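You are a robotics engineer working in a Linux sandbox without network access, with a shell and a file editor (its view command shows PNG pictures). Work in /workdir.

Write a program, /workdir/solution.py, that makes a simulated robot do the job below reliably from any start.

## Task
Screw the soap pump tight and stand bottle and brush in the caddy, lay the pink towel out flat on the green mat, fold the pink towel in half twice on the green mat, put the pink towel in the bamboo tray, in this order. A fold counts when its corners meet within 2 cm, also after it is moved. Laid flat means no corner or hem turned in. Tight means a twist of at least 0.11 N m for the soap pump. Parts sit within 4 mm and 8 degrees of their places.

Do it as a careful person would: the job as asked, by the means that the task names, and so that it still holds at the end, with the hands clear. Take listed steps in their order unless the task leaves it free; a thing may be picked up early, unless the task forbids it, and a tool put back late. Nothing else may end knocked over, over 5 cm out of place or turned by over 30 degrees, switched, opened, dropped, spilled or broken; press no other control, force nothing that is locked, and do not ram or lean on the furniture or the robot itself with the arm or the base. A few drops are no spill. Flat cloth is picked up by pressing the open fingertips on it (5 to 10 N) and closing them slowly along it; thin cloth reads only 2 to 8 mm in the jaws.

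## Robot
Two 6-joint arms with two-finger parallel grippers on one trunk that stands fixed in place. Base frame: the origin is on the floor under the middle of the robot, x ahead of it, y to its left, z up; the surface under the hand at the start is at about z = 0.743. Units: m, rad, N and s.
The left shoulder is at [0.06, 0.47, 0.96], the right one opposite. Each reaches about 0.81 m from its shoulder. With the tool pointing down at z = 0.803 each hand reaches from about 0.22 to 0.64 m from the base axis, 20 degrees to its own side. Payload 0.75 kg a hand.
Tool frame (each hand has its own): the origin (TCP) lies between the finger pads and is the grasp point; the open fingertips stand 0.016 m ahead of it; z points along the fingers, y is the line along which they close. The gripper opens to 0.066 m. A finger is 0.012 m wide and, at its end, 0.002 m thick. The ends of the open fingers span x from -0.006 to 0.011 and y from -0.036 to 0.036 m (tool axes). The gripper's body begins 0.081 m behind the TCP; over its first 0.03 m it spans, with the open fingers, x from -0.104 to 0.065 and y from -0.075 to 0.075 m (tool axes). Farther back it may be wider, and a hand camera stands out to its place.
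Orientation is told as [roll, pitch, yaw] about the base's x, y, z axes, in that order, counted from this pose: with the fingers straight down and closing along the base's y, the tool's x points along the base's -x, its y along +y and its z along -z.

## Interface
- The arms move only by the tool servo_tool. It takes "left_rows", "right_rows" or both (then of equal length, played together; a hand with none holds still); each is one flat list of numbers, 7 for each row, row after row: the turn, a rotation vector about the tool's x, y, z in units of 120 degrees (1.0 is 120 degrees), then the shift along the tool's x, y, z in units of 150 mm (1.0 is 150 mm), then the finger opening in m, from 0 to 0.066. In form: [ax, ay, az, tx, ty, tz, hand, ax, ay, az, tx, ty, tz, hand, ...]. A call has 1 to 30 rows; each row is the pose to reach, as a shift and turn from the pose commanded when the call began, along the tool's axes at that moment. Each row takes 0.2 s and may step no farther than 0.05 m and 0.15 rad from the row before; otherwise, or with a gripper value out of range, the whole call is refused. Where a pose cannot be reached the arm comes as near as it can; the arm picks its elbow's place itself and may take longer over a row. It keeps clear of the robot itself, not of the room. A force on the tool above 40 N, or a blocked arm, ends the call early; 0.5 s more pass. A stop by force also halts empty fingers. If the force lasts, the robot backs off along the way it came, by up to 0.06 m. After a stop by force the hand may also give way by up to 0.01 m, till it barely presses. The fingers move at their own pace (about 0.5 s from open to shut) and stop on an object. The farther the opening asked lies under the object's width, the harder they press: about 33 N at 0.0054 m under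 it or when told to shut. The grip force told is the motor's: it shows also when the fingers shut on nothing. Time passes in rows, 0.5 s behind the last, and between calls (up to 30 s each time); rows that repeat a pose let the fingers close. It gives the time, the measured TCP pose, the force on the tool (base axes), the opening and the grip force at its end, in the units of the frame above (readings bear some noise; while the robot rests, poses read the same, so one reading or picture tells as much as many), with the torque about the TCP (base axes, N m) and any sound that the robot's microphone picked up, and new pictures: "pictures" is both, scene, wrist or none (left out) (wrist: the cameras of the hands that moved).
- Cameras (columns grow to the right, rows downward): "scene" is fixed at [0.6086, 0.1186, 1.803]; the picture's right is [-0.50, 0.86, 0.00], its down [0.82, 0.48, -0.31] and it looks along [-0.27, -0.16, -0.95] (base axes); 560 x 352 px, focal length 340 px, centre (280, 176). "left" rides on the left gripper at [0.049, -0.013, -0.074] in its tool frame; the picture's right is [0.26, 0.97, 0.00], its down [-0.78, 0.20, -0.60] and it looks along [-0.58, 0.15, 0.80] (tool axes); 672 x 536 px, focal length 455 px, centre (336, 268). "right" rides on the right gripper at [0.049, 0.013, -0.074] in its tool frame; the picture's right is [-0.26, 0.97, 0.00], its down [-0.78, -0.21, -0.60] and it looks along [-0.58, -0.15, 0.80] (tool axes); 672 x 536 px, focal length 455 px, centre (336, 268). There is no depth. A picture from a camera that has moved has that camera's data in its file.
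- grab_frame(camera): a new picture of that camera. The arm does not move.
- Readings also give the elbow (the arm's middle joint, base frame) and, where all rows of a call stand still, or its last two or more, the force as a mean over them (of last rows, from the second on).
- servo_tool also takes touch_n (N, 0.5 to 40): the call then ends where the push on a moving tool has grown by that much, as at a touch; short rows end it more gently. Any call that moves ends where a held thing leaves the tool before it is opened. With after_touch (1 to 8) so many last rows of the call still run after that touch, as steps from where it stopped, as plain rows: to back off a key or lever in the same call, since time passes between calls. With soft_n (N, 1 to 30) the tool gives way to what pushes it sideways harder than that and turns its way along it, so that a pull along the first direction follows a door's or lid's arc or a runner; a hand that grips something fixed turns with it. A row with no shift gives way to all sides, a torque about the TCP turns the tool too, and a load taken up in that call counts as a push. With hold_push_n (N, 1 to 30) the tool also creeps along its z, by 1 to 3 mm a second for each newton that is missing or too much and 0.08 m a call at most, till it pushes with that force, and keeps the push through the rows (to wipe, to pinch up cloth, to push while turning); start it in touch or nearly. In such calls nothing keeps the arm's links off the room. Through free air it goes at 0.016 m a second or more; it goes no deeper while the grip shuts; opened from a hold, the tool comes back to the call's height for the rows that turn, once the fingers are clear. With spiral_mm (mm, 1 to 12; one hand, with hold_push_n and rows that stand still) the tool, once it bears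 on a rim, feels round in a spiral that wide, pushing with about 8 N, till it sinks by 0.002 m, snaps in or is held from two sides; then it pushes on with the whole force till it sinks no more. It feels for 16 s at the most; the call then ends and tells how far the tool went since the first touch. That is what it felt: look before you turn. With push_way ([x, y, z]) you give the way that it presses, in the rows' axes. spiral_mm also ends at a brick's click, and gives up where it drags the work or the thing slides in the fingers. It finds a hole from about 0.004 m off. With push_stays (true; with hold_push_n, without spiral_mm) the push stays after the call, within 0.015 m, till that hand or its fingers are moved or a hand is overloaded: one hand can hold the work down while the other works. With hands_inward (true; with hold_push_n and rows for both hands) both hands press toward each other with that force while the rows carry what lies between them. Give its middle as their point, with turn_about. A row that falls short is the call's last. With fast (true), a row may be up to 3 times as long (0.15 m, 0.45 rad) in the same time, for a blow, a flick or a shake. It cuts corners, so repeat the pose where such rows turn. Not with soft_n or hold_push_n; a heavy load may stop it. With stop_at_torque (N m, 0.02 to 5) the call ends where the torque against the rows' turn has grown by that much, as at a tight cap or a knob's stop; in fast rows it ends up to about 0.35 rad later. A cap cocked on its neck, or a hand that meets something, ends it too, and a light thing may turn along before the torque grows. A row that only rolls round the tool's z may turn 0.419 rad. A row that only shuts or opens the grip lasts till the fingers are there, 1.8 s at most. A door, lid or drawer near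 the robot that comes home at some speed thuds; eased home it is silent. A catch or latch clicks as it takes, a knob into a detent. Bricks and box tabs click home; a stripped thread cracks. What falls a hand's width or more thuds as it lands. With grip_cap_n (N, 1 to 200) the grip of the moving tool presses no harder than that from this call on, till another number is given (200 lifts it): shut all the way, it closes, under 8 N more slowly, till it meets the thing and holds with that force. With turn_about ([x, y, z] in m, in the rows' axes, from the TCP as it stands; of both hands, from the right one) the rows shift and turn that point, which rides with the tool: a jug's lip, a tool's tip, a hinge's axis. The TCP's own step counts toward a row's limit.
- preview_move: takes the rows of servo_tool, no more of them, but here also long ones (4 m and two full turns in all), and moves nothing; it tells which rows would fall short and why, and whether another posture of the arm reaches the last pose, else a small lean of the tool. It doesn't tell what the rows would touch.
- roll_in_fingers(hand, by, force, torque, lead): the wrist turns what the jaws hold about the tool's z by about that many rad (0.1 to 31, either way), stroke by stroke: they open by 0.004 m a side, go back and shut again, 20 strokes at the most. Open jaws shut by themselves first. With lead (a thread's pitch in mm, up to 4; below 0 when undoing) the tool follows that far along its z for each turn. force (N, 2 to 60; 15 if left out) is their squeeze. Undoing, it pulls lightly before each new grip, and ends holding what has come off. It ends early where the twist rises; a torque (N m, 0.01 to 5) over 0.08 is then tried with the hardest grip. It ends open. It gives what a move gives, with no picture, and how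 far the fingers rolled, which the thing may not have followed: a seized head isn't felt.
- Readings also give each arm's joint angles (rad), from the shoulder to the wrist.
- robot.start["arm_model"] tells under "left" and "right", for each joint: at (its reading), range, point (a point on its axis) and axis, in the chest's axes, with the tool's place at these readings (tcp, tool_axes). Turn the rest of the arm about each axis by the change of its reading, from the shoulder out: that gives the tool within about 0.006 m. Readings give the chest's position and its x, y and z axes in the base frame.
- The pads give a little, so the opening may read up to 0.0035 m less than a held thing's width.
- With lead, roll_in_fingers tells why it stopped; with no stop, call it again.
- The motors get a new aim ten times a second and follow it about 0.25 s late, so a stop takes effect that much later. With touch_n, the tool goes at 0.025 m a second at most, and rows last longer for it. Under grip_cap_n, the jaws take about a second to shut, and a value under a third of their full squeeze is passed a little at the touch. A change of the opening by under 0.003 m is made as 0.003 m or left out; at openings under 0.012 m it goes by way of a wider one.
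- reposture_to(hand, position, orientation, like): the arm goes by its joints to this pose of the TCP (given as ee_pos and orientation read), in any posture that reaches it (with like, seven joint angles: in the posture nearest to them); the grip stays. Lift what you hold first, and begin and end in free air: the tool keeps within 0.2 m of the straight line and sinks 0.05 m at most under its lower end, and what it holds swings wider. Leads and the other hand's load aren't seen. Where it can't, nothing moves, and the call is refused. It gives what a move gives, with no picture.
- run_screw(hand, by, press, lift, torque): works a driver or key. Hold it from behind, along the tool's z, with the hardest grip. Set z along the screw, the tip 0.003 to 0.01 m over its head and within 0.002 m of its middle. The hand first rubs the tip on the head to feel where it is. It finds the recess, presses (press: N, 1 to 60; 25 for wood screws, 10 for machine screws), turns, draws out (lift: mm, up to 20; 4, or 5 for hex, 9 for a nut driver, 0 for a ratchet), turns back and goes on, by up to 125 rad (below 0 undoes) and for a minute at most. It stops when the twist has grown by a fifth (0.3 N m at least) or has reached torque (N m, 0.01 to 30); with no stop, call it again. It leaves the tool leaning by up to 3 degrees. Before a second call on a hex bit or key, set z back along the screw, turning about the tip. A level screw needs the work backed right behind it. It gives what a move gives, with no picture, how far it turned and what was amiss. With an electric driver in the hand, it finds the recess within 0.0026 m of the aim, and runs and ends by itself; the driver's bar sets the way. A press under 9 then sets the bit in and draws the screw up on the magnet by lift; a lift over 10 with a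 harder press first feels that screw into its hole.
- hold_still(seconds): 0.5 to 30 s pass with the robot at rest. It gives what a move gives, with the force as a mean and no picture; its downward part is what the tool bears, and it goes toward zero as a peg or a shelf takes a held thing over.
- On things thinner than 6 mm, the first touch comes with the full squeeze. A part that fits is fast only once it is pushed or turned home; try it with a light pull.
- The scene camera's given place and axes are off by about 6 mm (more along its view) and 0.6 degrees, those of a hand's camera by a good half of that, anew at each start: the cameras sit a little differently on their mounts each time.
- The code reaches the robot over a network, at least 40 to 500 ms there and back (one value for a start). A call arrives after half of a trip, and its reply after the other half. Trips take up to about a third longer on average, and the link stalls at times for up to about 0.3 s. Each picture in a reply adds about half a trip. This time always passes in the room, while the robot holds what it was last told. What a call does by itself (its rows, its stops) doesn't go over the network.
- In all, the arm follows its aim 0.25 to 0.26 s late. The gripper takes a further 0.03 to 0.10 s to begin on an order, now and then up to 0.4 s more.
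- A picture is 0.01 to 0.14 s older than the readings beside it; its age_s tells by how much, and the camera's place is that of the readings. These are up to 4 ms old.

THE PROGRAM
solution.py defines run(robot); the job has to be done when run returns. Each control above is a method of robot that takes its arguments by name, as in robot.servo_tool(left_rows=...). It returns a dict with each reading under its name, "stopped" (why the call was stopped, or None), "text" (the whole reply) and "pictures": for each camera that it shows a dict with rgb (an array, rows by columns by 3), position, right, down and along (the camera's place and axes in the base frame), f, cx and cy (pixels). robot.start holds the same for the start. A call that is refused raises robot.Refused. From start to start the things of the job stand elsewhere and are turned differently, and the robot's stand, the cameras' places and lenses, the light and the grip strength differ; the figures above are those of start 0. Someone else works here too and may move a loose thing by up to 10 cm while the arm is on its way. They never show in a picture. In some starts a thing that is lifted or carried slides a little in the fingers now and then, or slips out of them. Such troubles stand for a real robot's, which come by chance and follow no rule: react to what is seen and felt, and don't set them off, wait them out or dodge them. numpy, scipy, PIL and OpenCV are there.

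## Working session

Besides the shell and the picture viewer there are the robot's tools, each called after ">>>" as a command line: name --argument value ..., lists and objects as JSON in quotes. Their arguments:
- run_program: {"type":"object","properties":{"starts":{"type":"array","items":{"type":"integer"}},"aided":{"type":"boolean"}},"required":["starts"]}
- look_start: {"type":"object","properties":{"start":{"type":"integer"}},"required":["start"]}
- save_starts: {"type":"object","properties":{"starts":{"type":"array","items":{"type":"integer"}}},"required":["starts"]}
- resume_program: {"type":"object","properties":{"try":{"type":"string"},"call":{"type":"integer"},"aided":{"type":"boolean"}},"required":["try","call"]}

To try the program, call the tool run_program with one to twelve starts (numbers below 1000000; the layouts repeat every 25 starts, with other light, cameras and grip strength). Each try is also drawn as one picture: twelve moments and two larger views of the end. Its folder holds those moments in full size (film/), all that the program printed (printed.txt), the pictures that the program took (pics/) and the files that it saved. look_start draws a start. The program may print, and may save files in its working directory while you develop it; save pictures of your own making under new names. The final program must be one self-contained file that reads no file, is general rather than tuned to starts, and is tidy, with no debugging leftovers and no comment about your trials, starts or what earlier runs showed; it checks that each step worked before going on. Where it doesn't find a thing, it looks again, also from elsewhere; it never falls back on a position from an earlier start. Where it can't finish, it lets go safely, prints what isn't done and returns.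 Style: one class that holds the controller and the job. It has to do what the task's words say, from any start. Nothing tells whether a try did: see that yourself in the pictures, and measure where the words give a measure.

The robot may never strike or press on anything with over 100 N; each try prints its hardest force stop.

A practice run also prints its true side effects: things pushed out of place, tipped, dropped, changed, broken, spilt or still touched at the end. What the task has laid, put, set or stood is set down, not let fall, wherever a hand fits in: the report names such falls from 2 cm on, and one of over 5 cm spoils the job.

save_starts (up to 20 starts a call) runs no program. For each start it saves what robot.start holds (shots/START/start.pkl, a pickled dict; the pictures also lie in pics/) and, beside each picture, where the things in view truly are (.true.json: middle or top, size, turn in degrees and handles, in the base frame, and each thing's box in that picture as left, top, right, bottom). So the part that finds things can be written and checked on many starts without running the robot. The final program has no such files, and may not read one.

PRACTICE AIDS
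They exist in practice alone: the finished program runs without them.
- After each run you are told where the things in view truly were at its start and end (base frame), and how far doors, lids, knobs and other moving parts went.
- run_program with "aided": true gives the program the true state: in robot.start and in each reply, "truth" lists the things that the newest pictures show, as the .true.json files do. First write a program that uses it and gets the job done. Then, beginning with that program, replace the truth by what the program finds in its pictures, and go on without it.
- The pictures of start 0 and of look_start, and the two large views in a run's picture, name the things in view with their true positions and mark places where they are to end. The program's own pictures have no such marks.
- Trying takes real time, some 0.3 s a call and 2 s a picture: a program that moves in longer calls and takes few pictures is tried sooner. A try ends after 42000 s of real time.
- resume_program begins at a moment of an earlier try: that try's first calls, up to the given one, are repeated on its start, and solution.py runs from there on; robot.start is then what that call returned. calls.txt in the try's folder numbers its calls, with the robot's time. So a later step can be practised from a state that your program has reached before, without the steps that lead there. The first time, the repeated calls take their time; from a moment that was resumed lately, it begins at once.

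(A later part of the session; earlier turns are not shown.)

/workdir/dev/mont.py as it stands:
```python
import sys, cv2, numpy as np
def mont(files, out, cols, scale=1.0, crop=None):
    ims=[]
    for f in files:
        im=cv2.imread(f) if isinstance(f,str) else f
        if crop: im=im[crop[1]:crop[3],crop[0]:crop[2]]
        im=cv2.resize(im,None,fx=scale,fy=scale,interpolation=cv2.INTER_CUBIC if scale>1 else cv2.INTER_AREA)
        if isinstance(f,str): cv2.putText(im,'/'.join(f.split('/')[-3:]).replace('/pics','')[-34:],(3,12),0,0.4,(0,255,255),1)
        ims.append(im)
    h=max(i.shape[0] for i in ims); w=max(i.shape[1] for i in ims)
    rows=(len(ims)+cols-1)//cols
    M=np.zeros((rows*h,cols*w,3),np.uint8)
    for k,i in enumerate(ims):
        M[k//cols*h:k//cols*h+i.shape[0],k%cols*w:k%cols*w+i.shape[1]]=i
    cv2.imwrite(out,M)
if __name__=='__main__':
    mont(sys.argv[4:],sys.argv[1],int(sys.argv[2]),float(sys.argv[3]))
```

View /workdir/dev/m2.png

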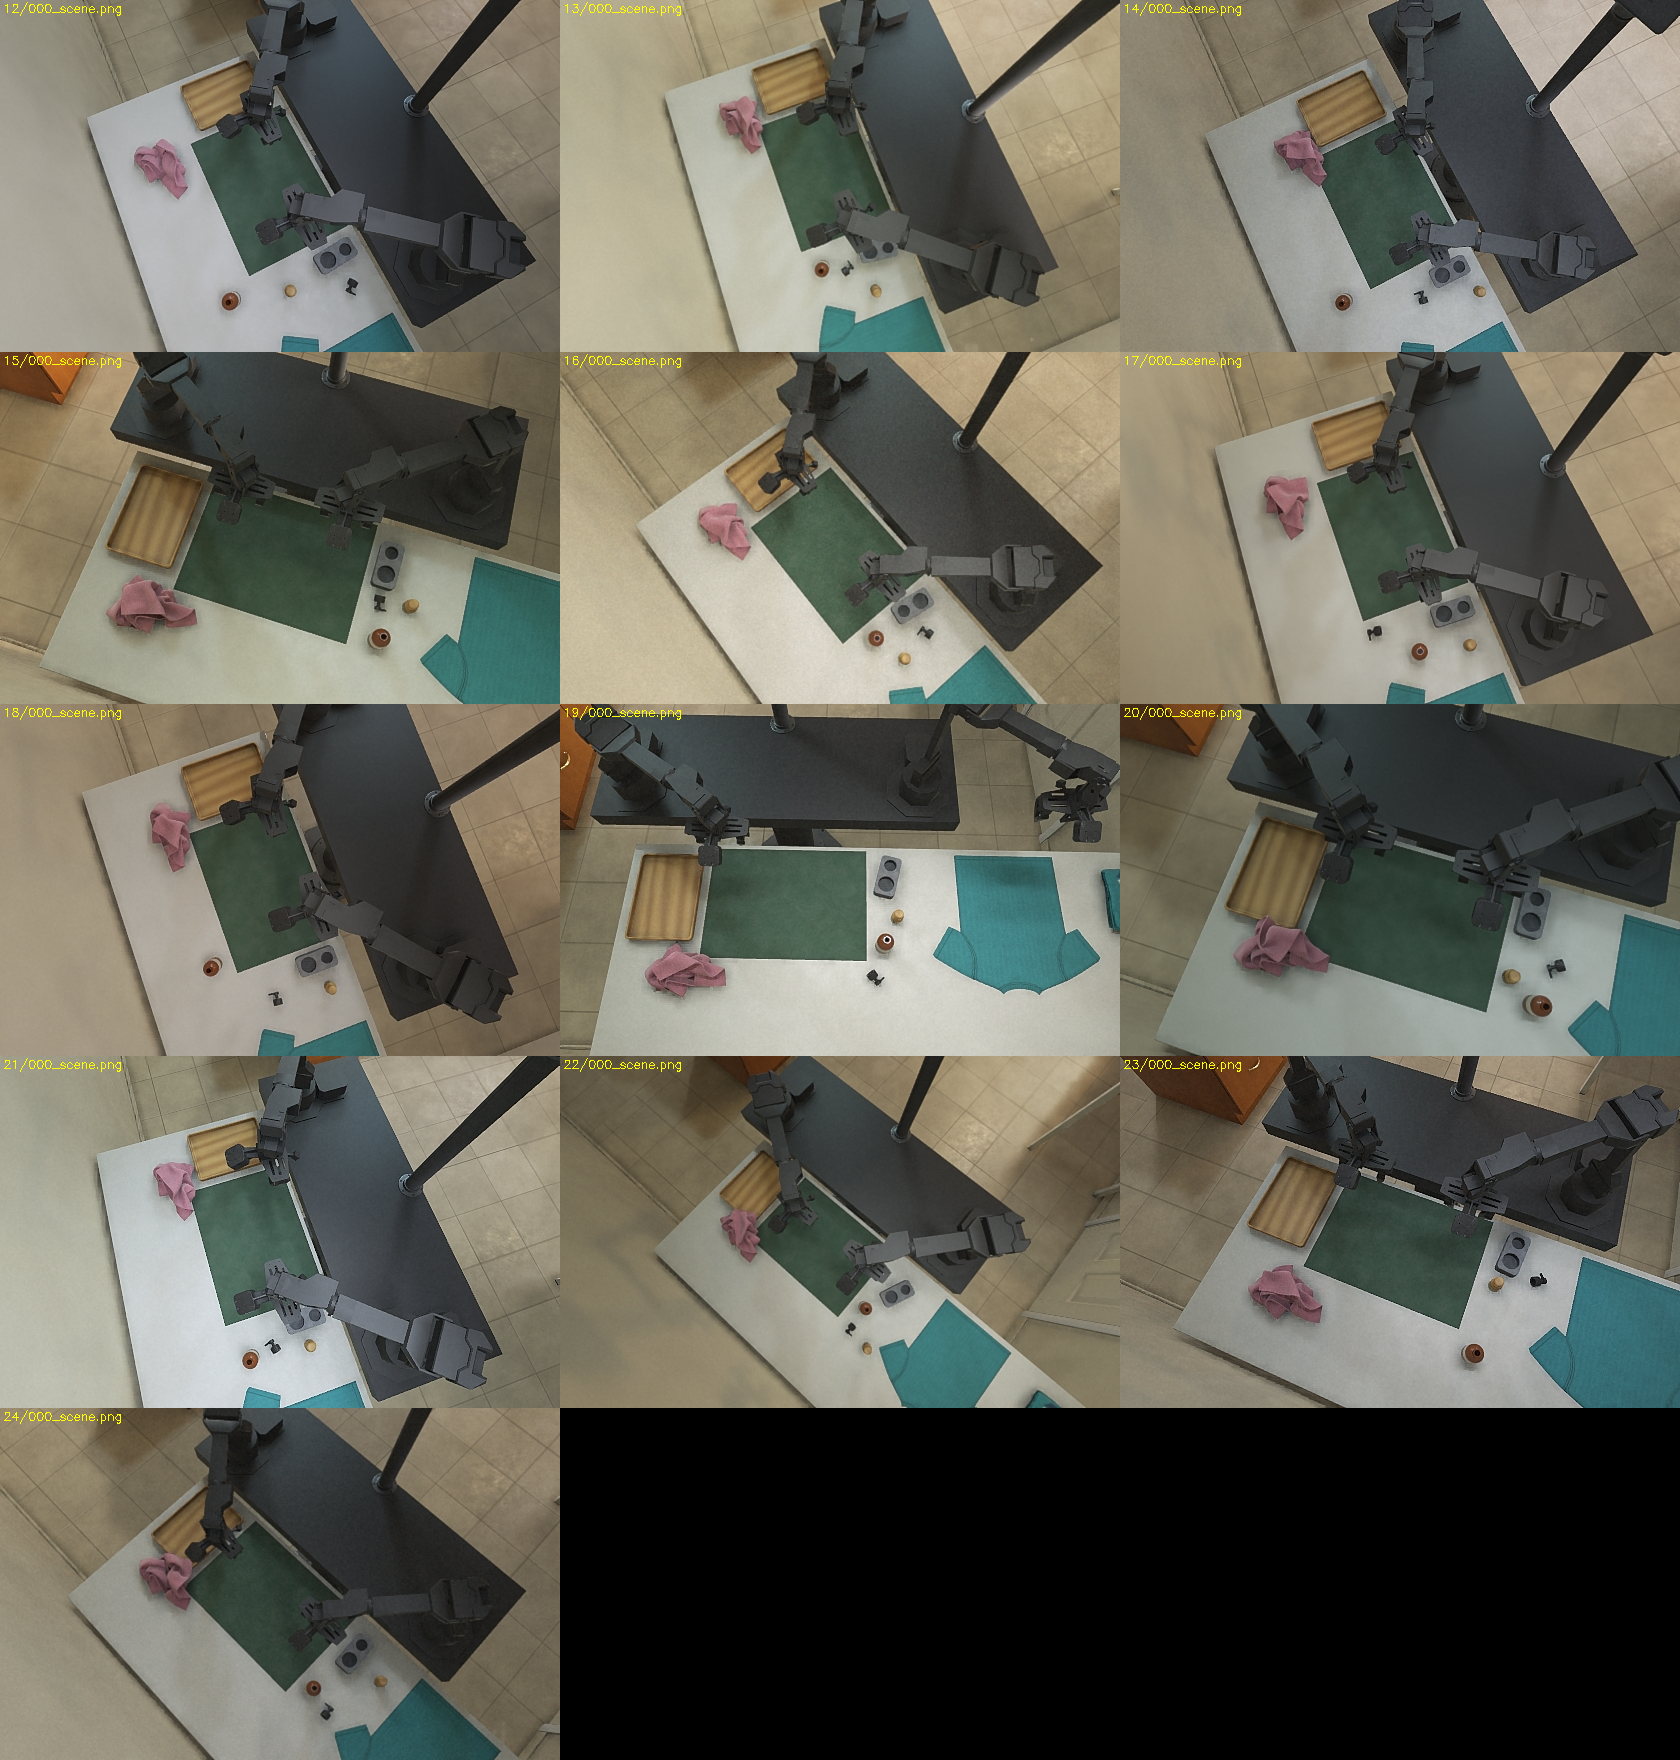

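```bash
cd /workdir; cat > solution.py <<'E'
import numpy as np, pickle, time, os, sys
from scipy.spatial.transform import Rotation as Rot
R0=np.diag([-1.,1,-1])
def ori(rpy): return Rot.from_euler('xyz',rpy).as_matrix()@R0
class J:
    def __init__(s,robot):
        s.r=robot; s.last=robot.start; s.log=[]
        s.cmd={h:(np.array(s.last[h+'_ee_pos']),ori(s.last[h+'_orientation'])) for h in('left','right')}
        s.g={'left':.066,'right':.066}
    def go(s,h,p,R,g=None,step=.04,pics=None,**kw):
        p0,Ra=s.cmd[h]; p=np.array(p,float)
        if g is not None: s.g[h]=g
        rv=Rot.from_matrix(Ra.T@R).as_rotvec(); d=Ra.T@(p-p0)
        n=int(max(np.linalg.norm(d)/step,np.linalg.norm(rv)/.13))+1
        rows=[]
        for i in list(range(1,n+1))+[n]:
            rows+=list(rv*i/n/np.radians(120))+list(d*i/n/.15)+[s.g[h]]
        if pics: kw['pictures']=pics
        t=time.time()
        r=s.r.servo_tool(**{h+'_rows':[float(x) for x in rows]},**kw)
        s.cmd[h]=(p,R); s.last=r; s.log.append((h,p,R,r))
        Rm=ori(r[h+'_orientation'])
        print(h,'rows',n+1,'real %.1f'%(time.time()-t),'t',r['time_s'],'err',np.round((np.array(r[h+'_ee_pos'])-p)*1000,1),np.round(np.degrees(Rot.from_matrix(Rm@R.T).as_rotvec()),1),r['stopped'],r[h+'_contact_force'],r[h+'_joint angles'])
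        return r
def run(robot):
    print(os.getcwd(), os.listdir('.'), os.path.exists('/workdir/dev'))
    j=J(robot)
    T={t['name']:t for t in robot.start['truth']} if isinstance(robot.start['truth'],list) else robot.start['truth']
    print(robot.start['truth'])
    r=j.go('left',[.3,.2,1.0],ori([0,0,0]),pics='both'); print(r['text'])
    for n,z in(('soap pump',.83),('stone caddy',.87),('nail brush',.9),('soap bottle',.92)):
        c=np.array(T[n]['centre'])
        j.go('left',[c[0]-.03,c[1],.95],ori([0,0,0]))
        j.go('left',[c[0]-.03,c[1],z],ori([0,0,0]),pics='wrist')
        j.go('left',[c[0]-.03,c[1],.95],ori([0,0,0]))
    j.go('left',[.33,.39,.9],ori([0,0,0]),pics='wrist')
    j.go('left',[.33,.39,.9],ori([0,0,0]),g=0.0,pics='wrist')
    j.go('left',[.33,.39,.9],ori([0,0,0]),g=0.03,pics='both')
    j.go('left',[.3,.55,1.05],ori([0,0,0]),g=0.066,pics='both')
    j.go('right',[.5,-.29,.9],ori([0,0,0]),pics='both')
    pickle.dump(j.log,open('log.pkl','wb'))
E
```

```text
(no output)
```

>>> run_program --starts '[0]' --aided true

```text
start 0: the program ran to its end; ended at 36 s after 18 calls; force stops 0; side effects: none; picture: runs/004_start0/film.png
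truly, at the start (base frame, m): stone caddy middle [0.323, 0.336, 0.757], turned -95.0 degrees; soap bottle middle [0.481, 0.389, 0.794], turned 145.0 degrees; nail brush middle [0.439, 0.316, 0.773], turned -94.0 degrees; soap pump middle [0.336, 0.429, 0.753], turned 58.0 degrees; pink towel middle [0.608, -0.288, 0.766], its own corners [[0.627, -0.371, 0.743], [0.671, -0.278, 0.743], [0.59, -0.146, 0.743], [0.65, -0.344, 0.805]], 20% lying open; green mat top [0.38, -0.005, 0.743], turned -90.0 degrees; towel tray top [0.37, -0.395, 0.746], turned -90.0 degrees; bamboo tray middle [0.37, -0.395, 0.751], turned -90.0 degrees
truly, at the end (base frame, m): stone caddy middle [0.323, 0.336, 0.757], turned -95.0 degrees; soap bottle middle [0.481, 0.389, 0.794], turned 145.0 degrees; nail brush middle [0.439, 0.316, 0.773], turned -94.0 degrees; soap pump middle [0.336, 0.429, 0.753], turned 58.0 degrees; pink towel middle [0.608, -0.288, 0.766], its own corners [[0.627, -0.371, 0.743], [0.671, -0.278, 0.743], [0.59, -0.146, 0.743], [0.65, -0.344, 0.805]], 20% lying open; green mat top [0.38, -0.005, 0.743], turned -90.0 degrees; towel tray top [0.37, -0.395, 0.746], turned -90.0 degrees; bamboo tray middle [0.37, -0.395, 0.751], turned -90.0 degrees; teal t-shirt middle [0.437, 0.72, 0.742], its own corners (two of the hem, then the upper outer ends) [[0.205, 0.553, 0.742], [0.205, 0.886, 0.742], [0.551, 0.972, 0.743], [0.551, 0.467, 0.743]], the middle of its top edge [0.639, 0.72, 0.742], 100% lying open
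1, 1.2257]
left joints allow a turn about the tool's z of: [3.84, -2.094]
chest position: [0.0001, -0.0, 0.9599]
chest axes: [[1.0, 0.0, 0.0], [0.0, 1.0, 0.0], [0.0, 0.0, 1.0]]
left rows 7 real 5.3 t 4.1 err [ 0.6 -0.5 -2.3] [-0.6  0.6 -0.1] None [8.6, -1.9, 1.6] [0.157, -0.274, 0.0, 2.248, 0.012, 1.178, 0.148]
left rows 5 real 5.0 t 6.2 err [ 2.5 -2.3  4.1] [-0.8 -0.7 -0. ] None [2.5, -0.2, 5.9] [0.162, -0.019, 0.0, 2.45, 0.019, 0.698, 0.148]
left rows 5 real 4.2 t 8.3 err [-3.6 -0.7 -6.4] [-0.7  1.  -0.2] None [-0.4, 0.4, -6.9] [0.157, -0.279, 0.0, 2.267, 0.017, 1.169, 0.147]
left rows 4 real 3.5 t 10.1 err [-2.4  1.2  0.9] [-0.7 -0.2 -0.1] None [-6.6, 4.3, -2.3] [0.515, -0.237, 0.0, 2.203, 0.01, 1.169, 0.508]
left rows 3 real 3.6 t 11.7 err [ 1.  -2.4  5.1] [-0.9 -0.6 -0.1] None [2.0, 0.3, 5.6] [0.522, -0.082, 0.0, 2.335, 0.01, 0.873, 0.511]
left rows 3 real 3.3 t 13.5 err [-2.6 -0.2 -5.5] [-0.1  0.9 -0.2] None [0.1, -0.1, -6.8] [0.52, -0.213, 0.0, 2.201, 0.01, 1.168, 0.511]
left rows 4 real 3.6 t 15.2 err [-2.7 -0.1  1.2] [-0.6 -0.1 -0. ] None [-9.3, 4.0, -3.5] [0.414, 0.12, 0.0, 1.791, 0.01, 1.225, 0.408]
left rows 3 real 3.6 t 16.8 err [ 1.2 -1.5  5.7] [-0.7 -0.4 -0. ] None [2.2, -0.1, 5.4] [0.414, 0.187, 0.0, 1.862, 0.01, 1.08, 0.408]
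left rows 3 real 3.3 t 18.6 err [ -2.5   0.  -10.9] [ 0.1  1.5 -0. ] None [-1.4, 0.5, -6.9] [0.414, 0.154, 0.0, 1.789, 0.01, 1.225, 0.408]
left rows 4 real 3.5 t 20.3 err [-2.3 -0.9  0.5] [-0.7  0.  -0.1] None [-10.5, 1.3, -3.6] [0.202, 0.178, 0.0, 1.712, 0.012, 1.25, 0.197]
left rows 2 real 3.4 t 21.7 err [-0.1 -1.2  6. ] [-0.7 -0.4 -0. ] None [2.8, -1.4, 4.1] [0.202, 0.209, 0.0, 1.756, 0.012, 1.166, 0.195]
left rows 2 real 2.8 t 23.3 err [ -2.6  -0.7 -11.3] [-0.3  1.7  0. ] None [-2.3, -0.7, -5.7] [0.202, 0.209, 0.0, 1.71, 0.012, 1.25, 0.195]
left rows 5 real 4.4 t 25.3 err [ 1.  -0.2 -2.8] [-0.4  0.8 -0.3] None [10.1, -1.4, 0.0] [0.281, -0.079, 0.0, 2.239, 0.012, 0.993, 0.269]
left rows 2 real 4.2 t 27.2 err [ 0.5 -0.6 -2.9] [-0.4  0.8  0.1] None [6.2, -1.3, -1.8] [0.283, -0.08, 0.0, 2.241, 0.012, 0.993, 0.276]
left rows 2 real 3.9 t 29.0 err [ 0.1 -0.9 -2.8] [-0.4  0.8  0. ] None [5.8, -1.1, -2.0] [0.283, -0.08, 0.0, 2.241, 0.012, 0.993, 0.276]
left rows 7 real 5.7 t 31.9 err [-0.8  0.4 -8.1] [-1.3  0.8  0.1] None [0.3, -1.6, -7.3] [-0.337, -0.337, 0.0, 1.977, 0.016, 1.522, -0.337]
right rows 9 real 5.9 t 35.1 err [-1.9  1.3  2. ] [0.3 0.2 0.1] None [-6.1, -1.7, 1.1] [0.389, 0.478, 0.0, 1.424, 0.007, 1.243, 0.384]
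```

```bash
cd /workdir; ls runs/004_start0 runs/004_start0/pics | head -80; head -c 5000 runs/004_start0/printed.txt; cat runs/004_start0/calls.txt | cut -c1-200
```

```text
runs/004_start0:
calls.txt
film
film.png
log.pkl
pics
printed.txt
solution.py

runs/004_start0/pics:
000_left.json
000_left.png
000_right.json
000_right.png
000_scene.json
000_scene.png
001_left.json
001_left.png
001_scene.json
001_scene.png
003_left.json
003_left.png
007_left.json
007_left.png
011_left.json
011_left.png
015_left.json
015_left.png
017_left.json
017_left.png
019_left.json
019_left.png
020_left.json
020_left.png
020_scene.json
020_scene.png
021_left.json
021_left.png
021_scene.json
021_scene.png
022_right.json
022_right.png
022_scene.json
022_scene.png
/workdir/runs/004_start0 ['.link', 'solution.py', 'printed.txt', 'pics'] True
[{'name': 'stone caddy', 'centre': [0.323, 0.336, 0.757], 'size': [0.068, 0.136, 0.034], 'yaw': -95.0, 'tilt': 0, 'foot_top_z': [0.74, 0.774]}, {'name': 'soap bottle', 'centre': [0.481, 0.389, 0.794], 'size': [0.05, 0.05, 0.108], 'yaw': 145.0, 'tilt': 0, 'foot_top_z': [0.74, 0.848]}, {'name': 'nail brush', 'centre': [0.439, 0.316, 0.773], 'size': [0.038, 0.038, 0.066], 'yaw': -94.0, 'tilt': 0, 'foot_top_z': [0.74, 0.806]}, {'name': 'soap pump', 'centre': [0.336, 0.429, 0.753], 'size': [0.032, 0.043, 0.043], 'yaw': 58.0, 'tilt': 103, 'foot_top_z': [0.728, 0.779]}, {'name': 'pink towel', 'centre': [0.608, -0.288, 0.766], 'corners': [[0.54, -0.378, 0.748], [0.693, -0.38, 0.755], [0.59, -0.146, 0.743], [0.558, -0.174, 0.75]], 'top_z': 0.813, 'own_corners': [[0.627, -0.371, 0.743], [0.671, -0.278, 0.743], [0.59, -0.146, 0.743], [0.65, -0.344, 0.805]], 'lies_open': 0.2}, {'name': 'green mat', 'top': [0.38, -0.005, 0.743], 'size': [0.52, 0.37], 'yaw': -90.0}, {'name':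 'towel tray', 'top': [0.37, -0.395, 0.746], 'size': [0.196, 0.276], 'yaw': -90.0}, {'name': 'bamboo tray', 'centre': [0.37, -0.395, 0.751], 'size': [0.21, 0.29, 0.022], 'yaw': -90.0, 'tilt': 0, 'foot_top_z': [0.74, 0.762]}]
left rows 3 real 4.1 t 1.4 err [ 0.5 -1.2 -4.9] [ 0.5  0.6 -0. ] None [7.6, -9.9, 2.7] [0.845, 0.04, 0.0, 1.74, 0.003, 1.375, 0.841]
time_s: 1.4
left_ee_pos: [0.3005, 0.1988, 0.9951]
left_orientation: [0.009, 0.011, 0.0]
left_contact_force: [7.6, -9.9, 2.7]
left_ft_torque: [0.21, 0.28, 0.02]
left_grip_width: 0.066
left_gripper_force: 0.0
left_joint angles: [0.845, 0.04, 0.0, 1.74, 0.003, 1.375, 0.841]
left_elbow: [0.1081, 0.4159, 1.2569]
right_ee_pos: [0.3346, -0.1168, 1.0523]
right_orientation: [-0.011, 0.009, 0.0]
right_contact_force: [-3.7, -5.0, -2.8]
right_ft_torque: [0.14, -0.2, 0.0]
right_grip_width: 0.066
right_gripper_force: 0.0
right_joint angles: [0.909, 0.321, 0.0, 1.162, 0.002, 1.672, 0.909]
right_elbow: [0.153, -0.351, 1.2257]
left joints allow a turn about the tool's z of: [3.84, -2.094]
chest position: [0.0001, -0.0, 0.9599]
chest axes: [[1.0, 0.0, 0.0], [0.0, 1.0, 0.0], [0.0, 0.0, 1.0]]
left rows 7 real 5.3 t 4.1 err [ 0.6 -0.5 -2.3] [-0.6  0.6 -0.1] None [8.6, -1.9, 1.6] [0.157, -0.274, 0.0, 2.248, 0.012, 1.178, 0.148]
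left rows 5 real 5.0 t 6.2 err [ 2.5 -2.3  4.1] [-0.8 -0.7 -0. ] None [2.5, -0.2, 5.9] [0.162, -0.019, 0.0, 2.45, 0.019, 0.698, 0.148]
left rows 5 real 4.2 t 8.3 err [-3.6 -0.7 -6.4] [-0.7  1.  -0.2] None [-0.4, 0.4, -6.9] [0.157, -0.279, 0.0, 2.267, 0.017, 1.169, 0.147]
left rows 4 real 3.5 t 10.1 err [-2.4  1.2  0.9] [-0.7 -0.2 -0.1] None [-6.6, 4.3, -2.3] [0.515, -0.237, 0.0, 2.203, 0.01, 1.169, 0.508]
left rows 3 real 3.6 t 11.7 err [ 1.  -2.4  5.1] [-0.9 -0.6 -0.1] None [2.0, 0.3, 5.6] [0.522, -0.082, 0.0, 2.335, 0.01, 0.873, 0.511]
left rows 3 real 3.3 t 13.5 err [-2.6 -0.2 -5.5] [-0.1  0.9 -0.2] None [0.1, -0.1, -6.8] [0.52, -0.213, 0.0, 2.201, 0.01, 1.168, 0.511]
left rows 4 real 3.6 t 15.2 err [-2.7 -0.1  1.2] [-0.6 -0.1 -0. ] None [-9.3, 4.0, -3.5] [0.414, 0.12, 0.0, 1.791, 0.01, 1.225, 0.408]
left rows 3 real 3.6 t 16.8 err [ 1.2 -1.5  5.7] [-0.7 -0.4 -0. ] None [2.2, -0.1, 5.4] [0.414, 0.187, 0.0, 1.862, 0.01, 1.08, 0.408]
left rows 3 real 3.3 t 18.6 err [ -2.5   0.  -10.9] [ 0.1  1.5 -0. ] None [-1.4, 0.5, -6.9] [0.414, 0.154, 0.0, 1.789, 0.01, 1.225, 0.408]
left rows 4 real 3.5 t 20.3 err [-2.3 -0.9  0.5] [-0.7  0.  -0.1] None [-10.5, 1.3, -3.6] [0.202, 0.178, 0.0, 1.712, 0.012, 1.25, 0.197]
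left rows 2 real 3.4 t 21.7 err [-0.1 -1.2  6. ] [-0.7 -0.4 -0. ] None [2.8, -1.4, 4.1] [0.202, 0.209, 0.0, 1.756, 0.012, 1.166, 0.195]
left rows 2 real 2.8 t 23.3 err [ -2.6  -0.7 -11.3] [-0.3  1.7  0. ] None [-2.3, -0.7, -5.7] [0.202, 0.209, 0.0, 1.71, 0.012, 1.25, 0.195]
left rows 5 real 4.4 t 25.3 err [ 1.  -0.2 -2.8] [-0.4  0.8 -0.3] None [10.1, -1.4, 0.0] [0.281, -0.079, 0.0, 2.239, 0.012, 0.993, 0.269]
left rows 2 real 4.2 t 27.2 err [ 0.5 -0.6 -2.9] [-0.4  0.8  0.1] None [6.2, -1.3, -1.8] [0.283, -0.08, 0.0, 2.241, 0.012, 0.993, 0.276]
left rows 2 real 3.9 t 29.0 err [ 0.1 -0.9 -2.8] [-0.4  0.8  0. ] None [5.8, -1.1, -2.0] [0.283, -0.08, 0.0, 2.241, 0.012, 0.993, 0.276]
left rows 7 real 5.7 t 31.9 err [-0.8  0.4 -8.1] [-1.3  0.8  0.1] None [0.3, -1.6, -7.3] [-0.337, -0.337, 0.0, 1.977, 0.016, 1.522, -0.337]
right rows 9 real 5.9 t 35.1 err [-1.9  1.3  2. ] [0.3 0.2 0.1] None [-6.1, -1.7, 1.1] [0.389, 0.478, 0.0, 1.424, 0.007, 1.243, 0.384]
1 1.4 s servo_tool
2 4.1 s servo_tool
3 6.2 s servo_tool
4 8.3 s servo_tool
5 10.1 s servo_tool
6 11.7 s servo_tool
7 13.5 s servo_tool
8 15.2 s servo_tool
9 16.8 s servo_tool
10 18.6 s servo_tool
11 20.3 s servo_tool
12 21.7 s servo_tool
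13 23.3 s servo_tool
14 25.3 s servo_tool
15 27.2 s servo_tool
16 29.0 s servo_tool
17 31.9 s servo_tool
18 35.1 s servo_tool
```

View /workdir/runs/004_start0/film.png

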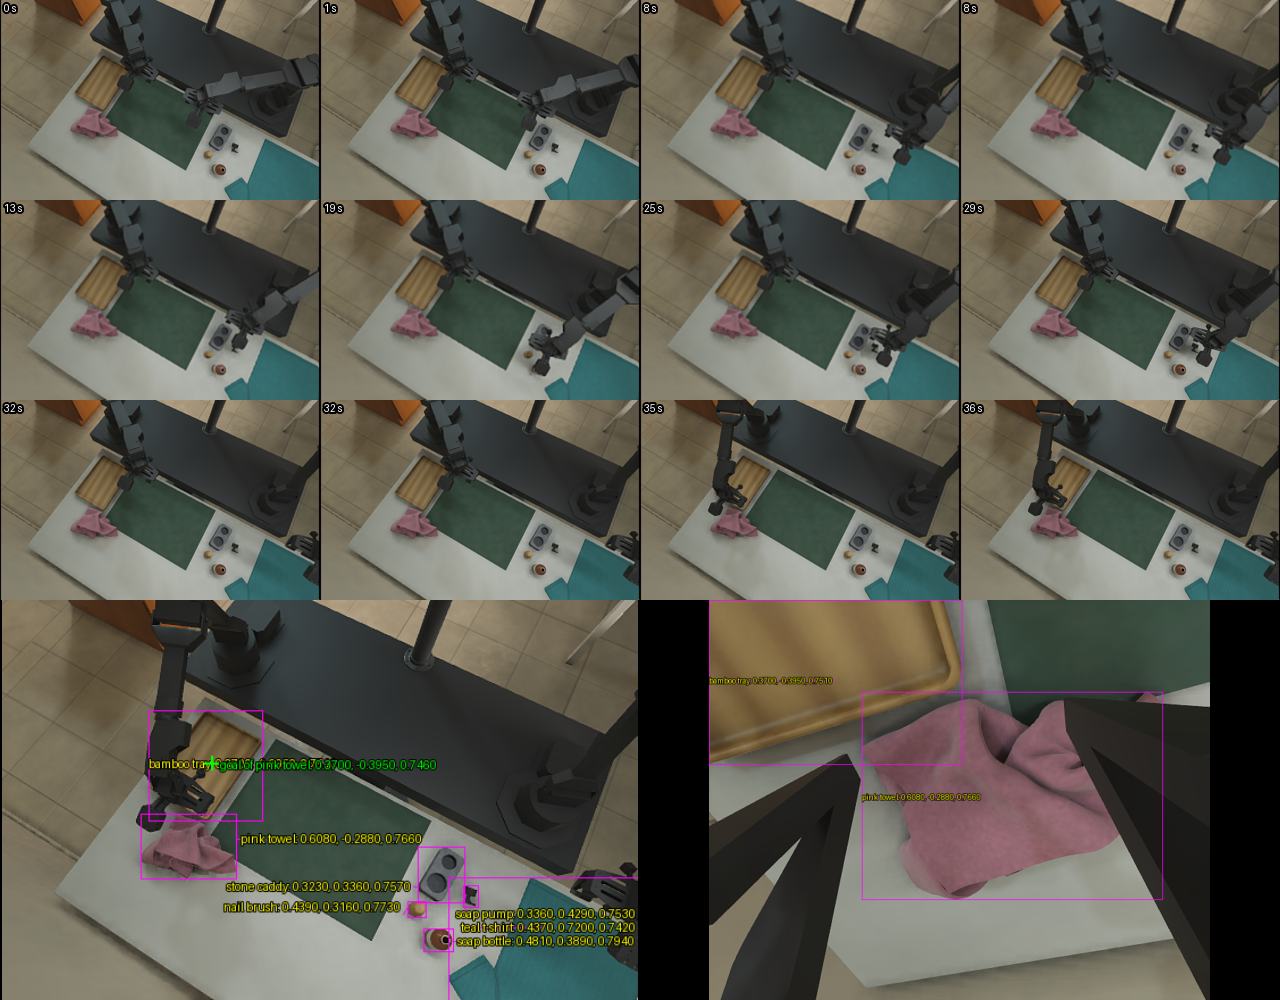

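```bash
cd /workdir; P=runs/004_start0/pics; python3 dev/mont.py dev/m1.png 3 1 $P/003_left.png $P/007_left.png $P/011_left.png $P/015_left.png $P/019_left.png $P/020_left.png
```

```text
(no output)
```

View /workdir/dev/m1.png

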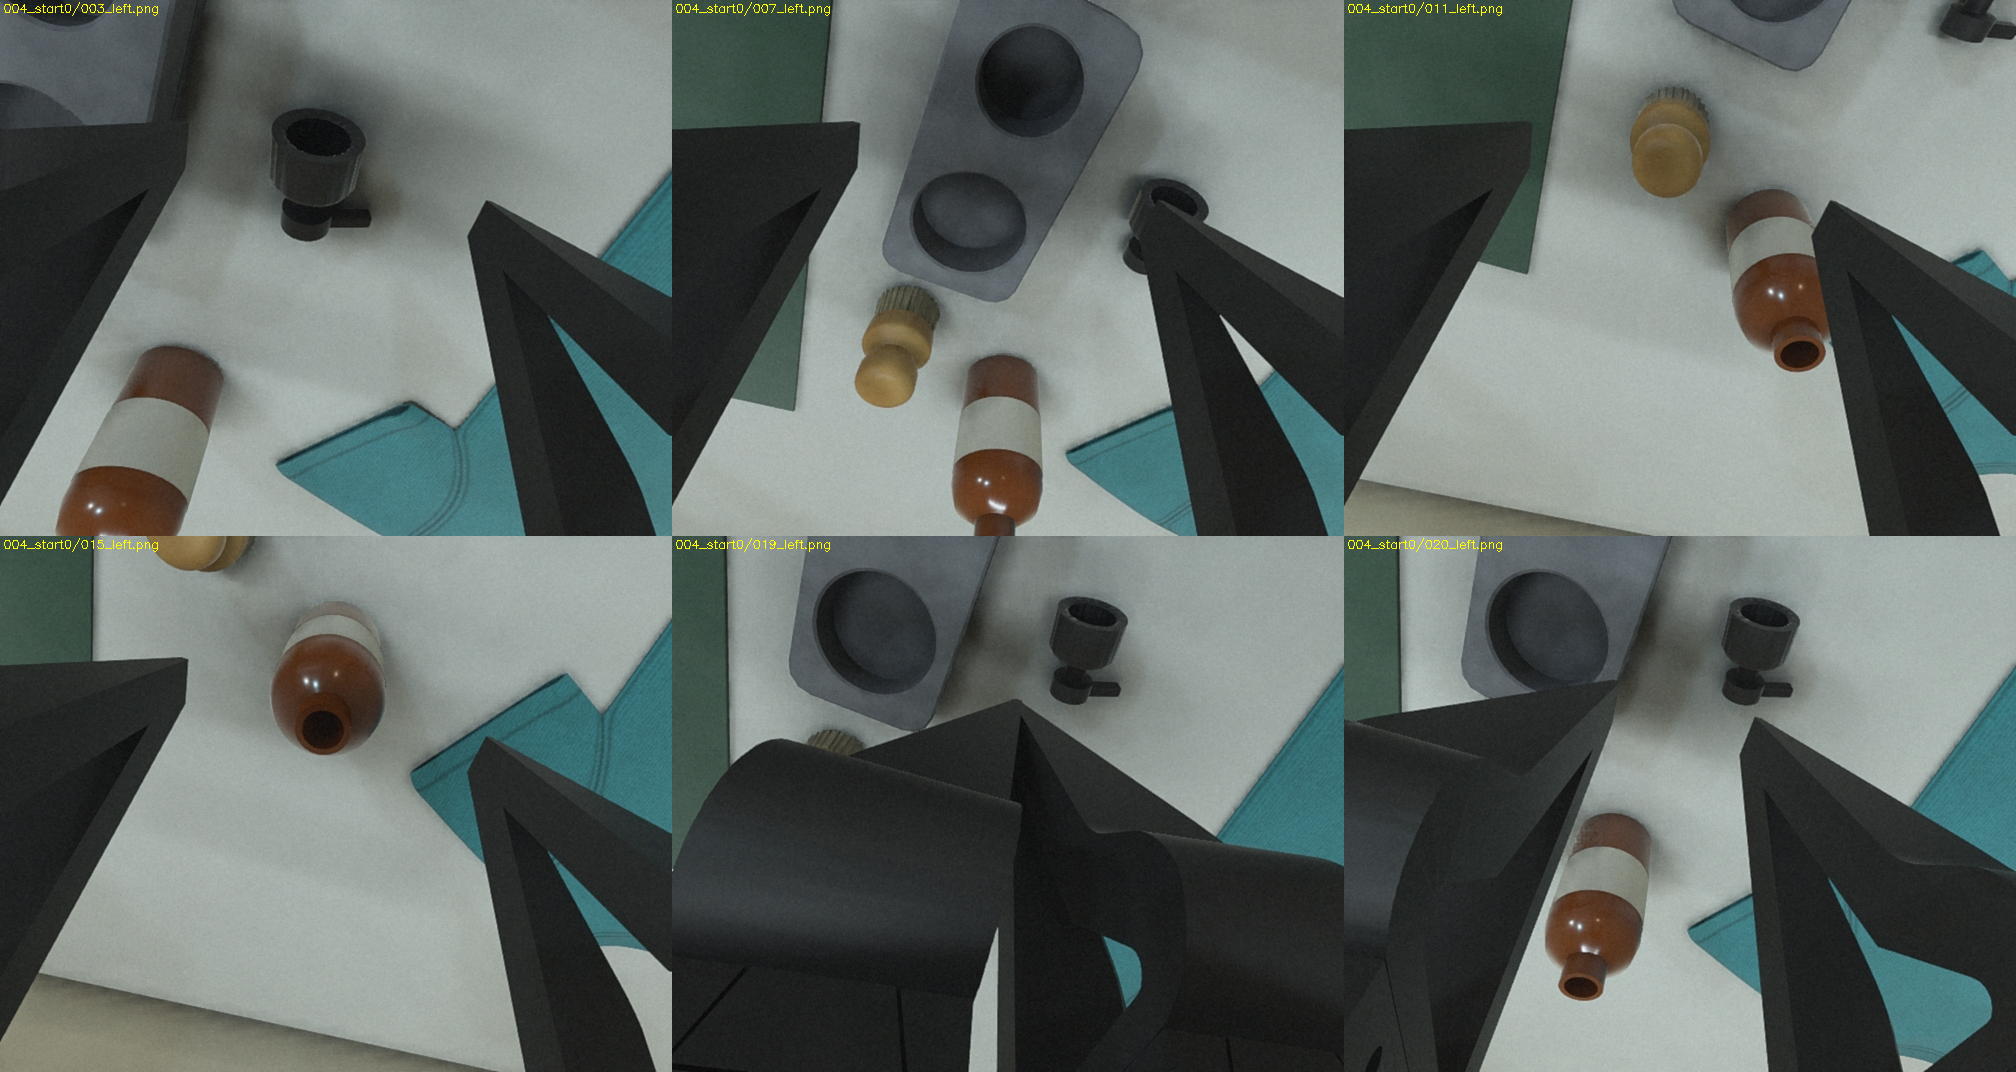

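```bash
cd /workdir; python3 dev/mont.py dev/m1.png 5 0.55 shots/{0..14}/pics/000_left.png; python3 - <<'E'
import pickle,numpy as np
from scipy.spatial.transform import Rotation as Rot
R0=np.diag([-1.,1,-1])
def ori(rpy): return Rot.from_euler('xyz',rpy).as_matrix()@R0
np.set_printoptions(precision=4,suppress=True,linewidth=160)
for s in range(8):
    st=pickle.load(open(f'shots/{s}/start.pkl','rb'))
    for h in('left','right'):
        p=st['pictures'][h]; R=ori(st[h+'_orientation']); t=np.array(st[h+'_ee_pos'])
        print(s,h,R.T@(p['position']-t),R.T@p['right'],R.T@p['along'],p['f'],p['cx'],p['cy'],p['rgb'].shape)
E
```

```text
0 left [ 0.0487 -0.013  -0.0732] [ 0.2558  0.9667 -0.0005] [-0.5766  0.153   0.8026] 455.1 336.0 268.0 (536, 672, 3)
0 right [ 0.0483  0.0123 -0.0745] [-0.2569  0.9664 -0.0012] [-0.5769 -0.1523  0.8025] 455.1 336.0 268.0 (536, 672, 3)
1 left [ 0.0482 -0.013  -0.0729] [ 0.2559  0.9667 -0.0008] [-0.5768  0.1534  0.8024] 455.1 336.0 268.0 (536, 672, 3)
1 right [ 0.0483  0.0135 -0.0747] [-0.2567  0.9664 -0.0007] [-0.5756 -0.1523  0.8036] 455.1 336.0 268.0 (536, 672, 3)
2 left [ 0.0485 -0.0125 -0.0732] [ 0.2551  0.9669 -0.0003] [-0.5756  0.152   0.8034] 455.1 336.0 268.0 (536, 672, 3)
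2 right [ 0.0496  0.0129 -0.0745] [-0.2566  0.9664 -0.0014] [-0.5765 -0.1519  0.8028] 455.1 336.0 268.0 (536, 672, 3)
3 left [ 0.0484 -0.0131 -0.0731] [ 0.2548  0.9669 -0.0001] [-0.5768  0.152   0.8026] 455.1 336.0 268.0 (536, 672, 3)
3 right [ 0.0479  0.0127 -0.0744] [-0.2563  0.9666 -0.0009] [-0.576  -0.152   0.8032] 455.1 336.0 268.0 (536, 672, 3)
4 left [ 0.0483 -0.0131 -0.0731] [ 0.2552  0.9669 -0.0011] [-0.5761  0.153   0.8029] 455.1 336.0 268.0 (536, 672, 3)
4 right [ 0.049   0.0135 -0.0747] [-0.2561  0.9666 -0.0001] [-0.577  -0.1528  0.8023] 455.1 336.0 268.0 (536, 672, 3)
5 left [ 0.0488 -0.013  -0.073 ] [0.256  0.9666 0.0019] [-0.5787  0.1517  0.8013] 455.1 336.0 268.0 (536, 672, 3)
5 right [ 0.0478  0.0131 -0.0746] [-0.2535  0.9674 -0.0001] [-0.5791 -0.1518  0.8009] 455.1 336.0 268.0 (536, 672, 3)
6 left [ 0.0487 -0.0127 -0.0734] [0.2552 0.9668 0.0006] [-0.5784  0.1522  0.8014] 455.1 336.0 268.0 (536, 672, 3)
6 right [ 0.0491  0.0135 -0.0746] [-0.2579  0.9661 -0.0002] [-0.578  -0.1542  0.8014] 455.1 336.0 268.0 (536, 672, 3)
7 left [ 0.0488 -0.0128 -0.0731] [0.2565 0.9666 0.0016] [-0.5774  0.1519  0.8022] 455.1 336.0 268.0 (536, 672, 3)
7 right [ 0.0485  0.0123 -0.0744] [-0.2561  0.9666 -0.0001] [-0.5776 -0.1529  0.8019] 455.1 336.0 268.0 (536, 672, 3)
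```

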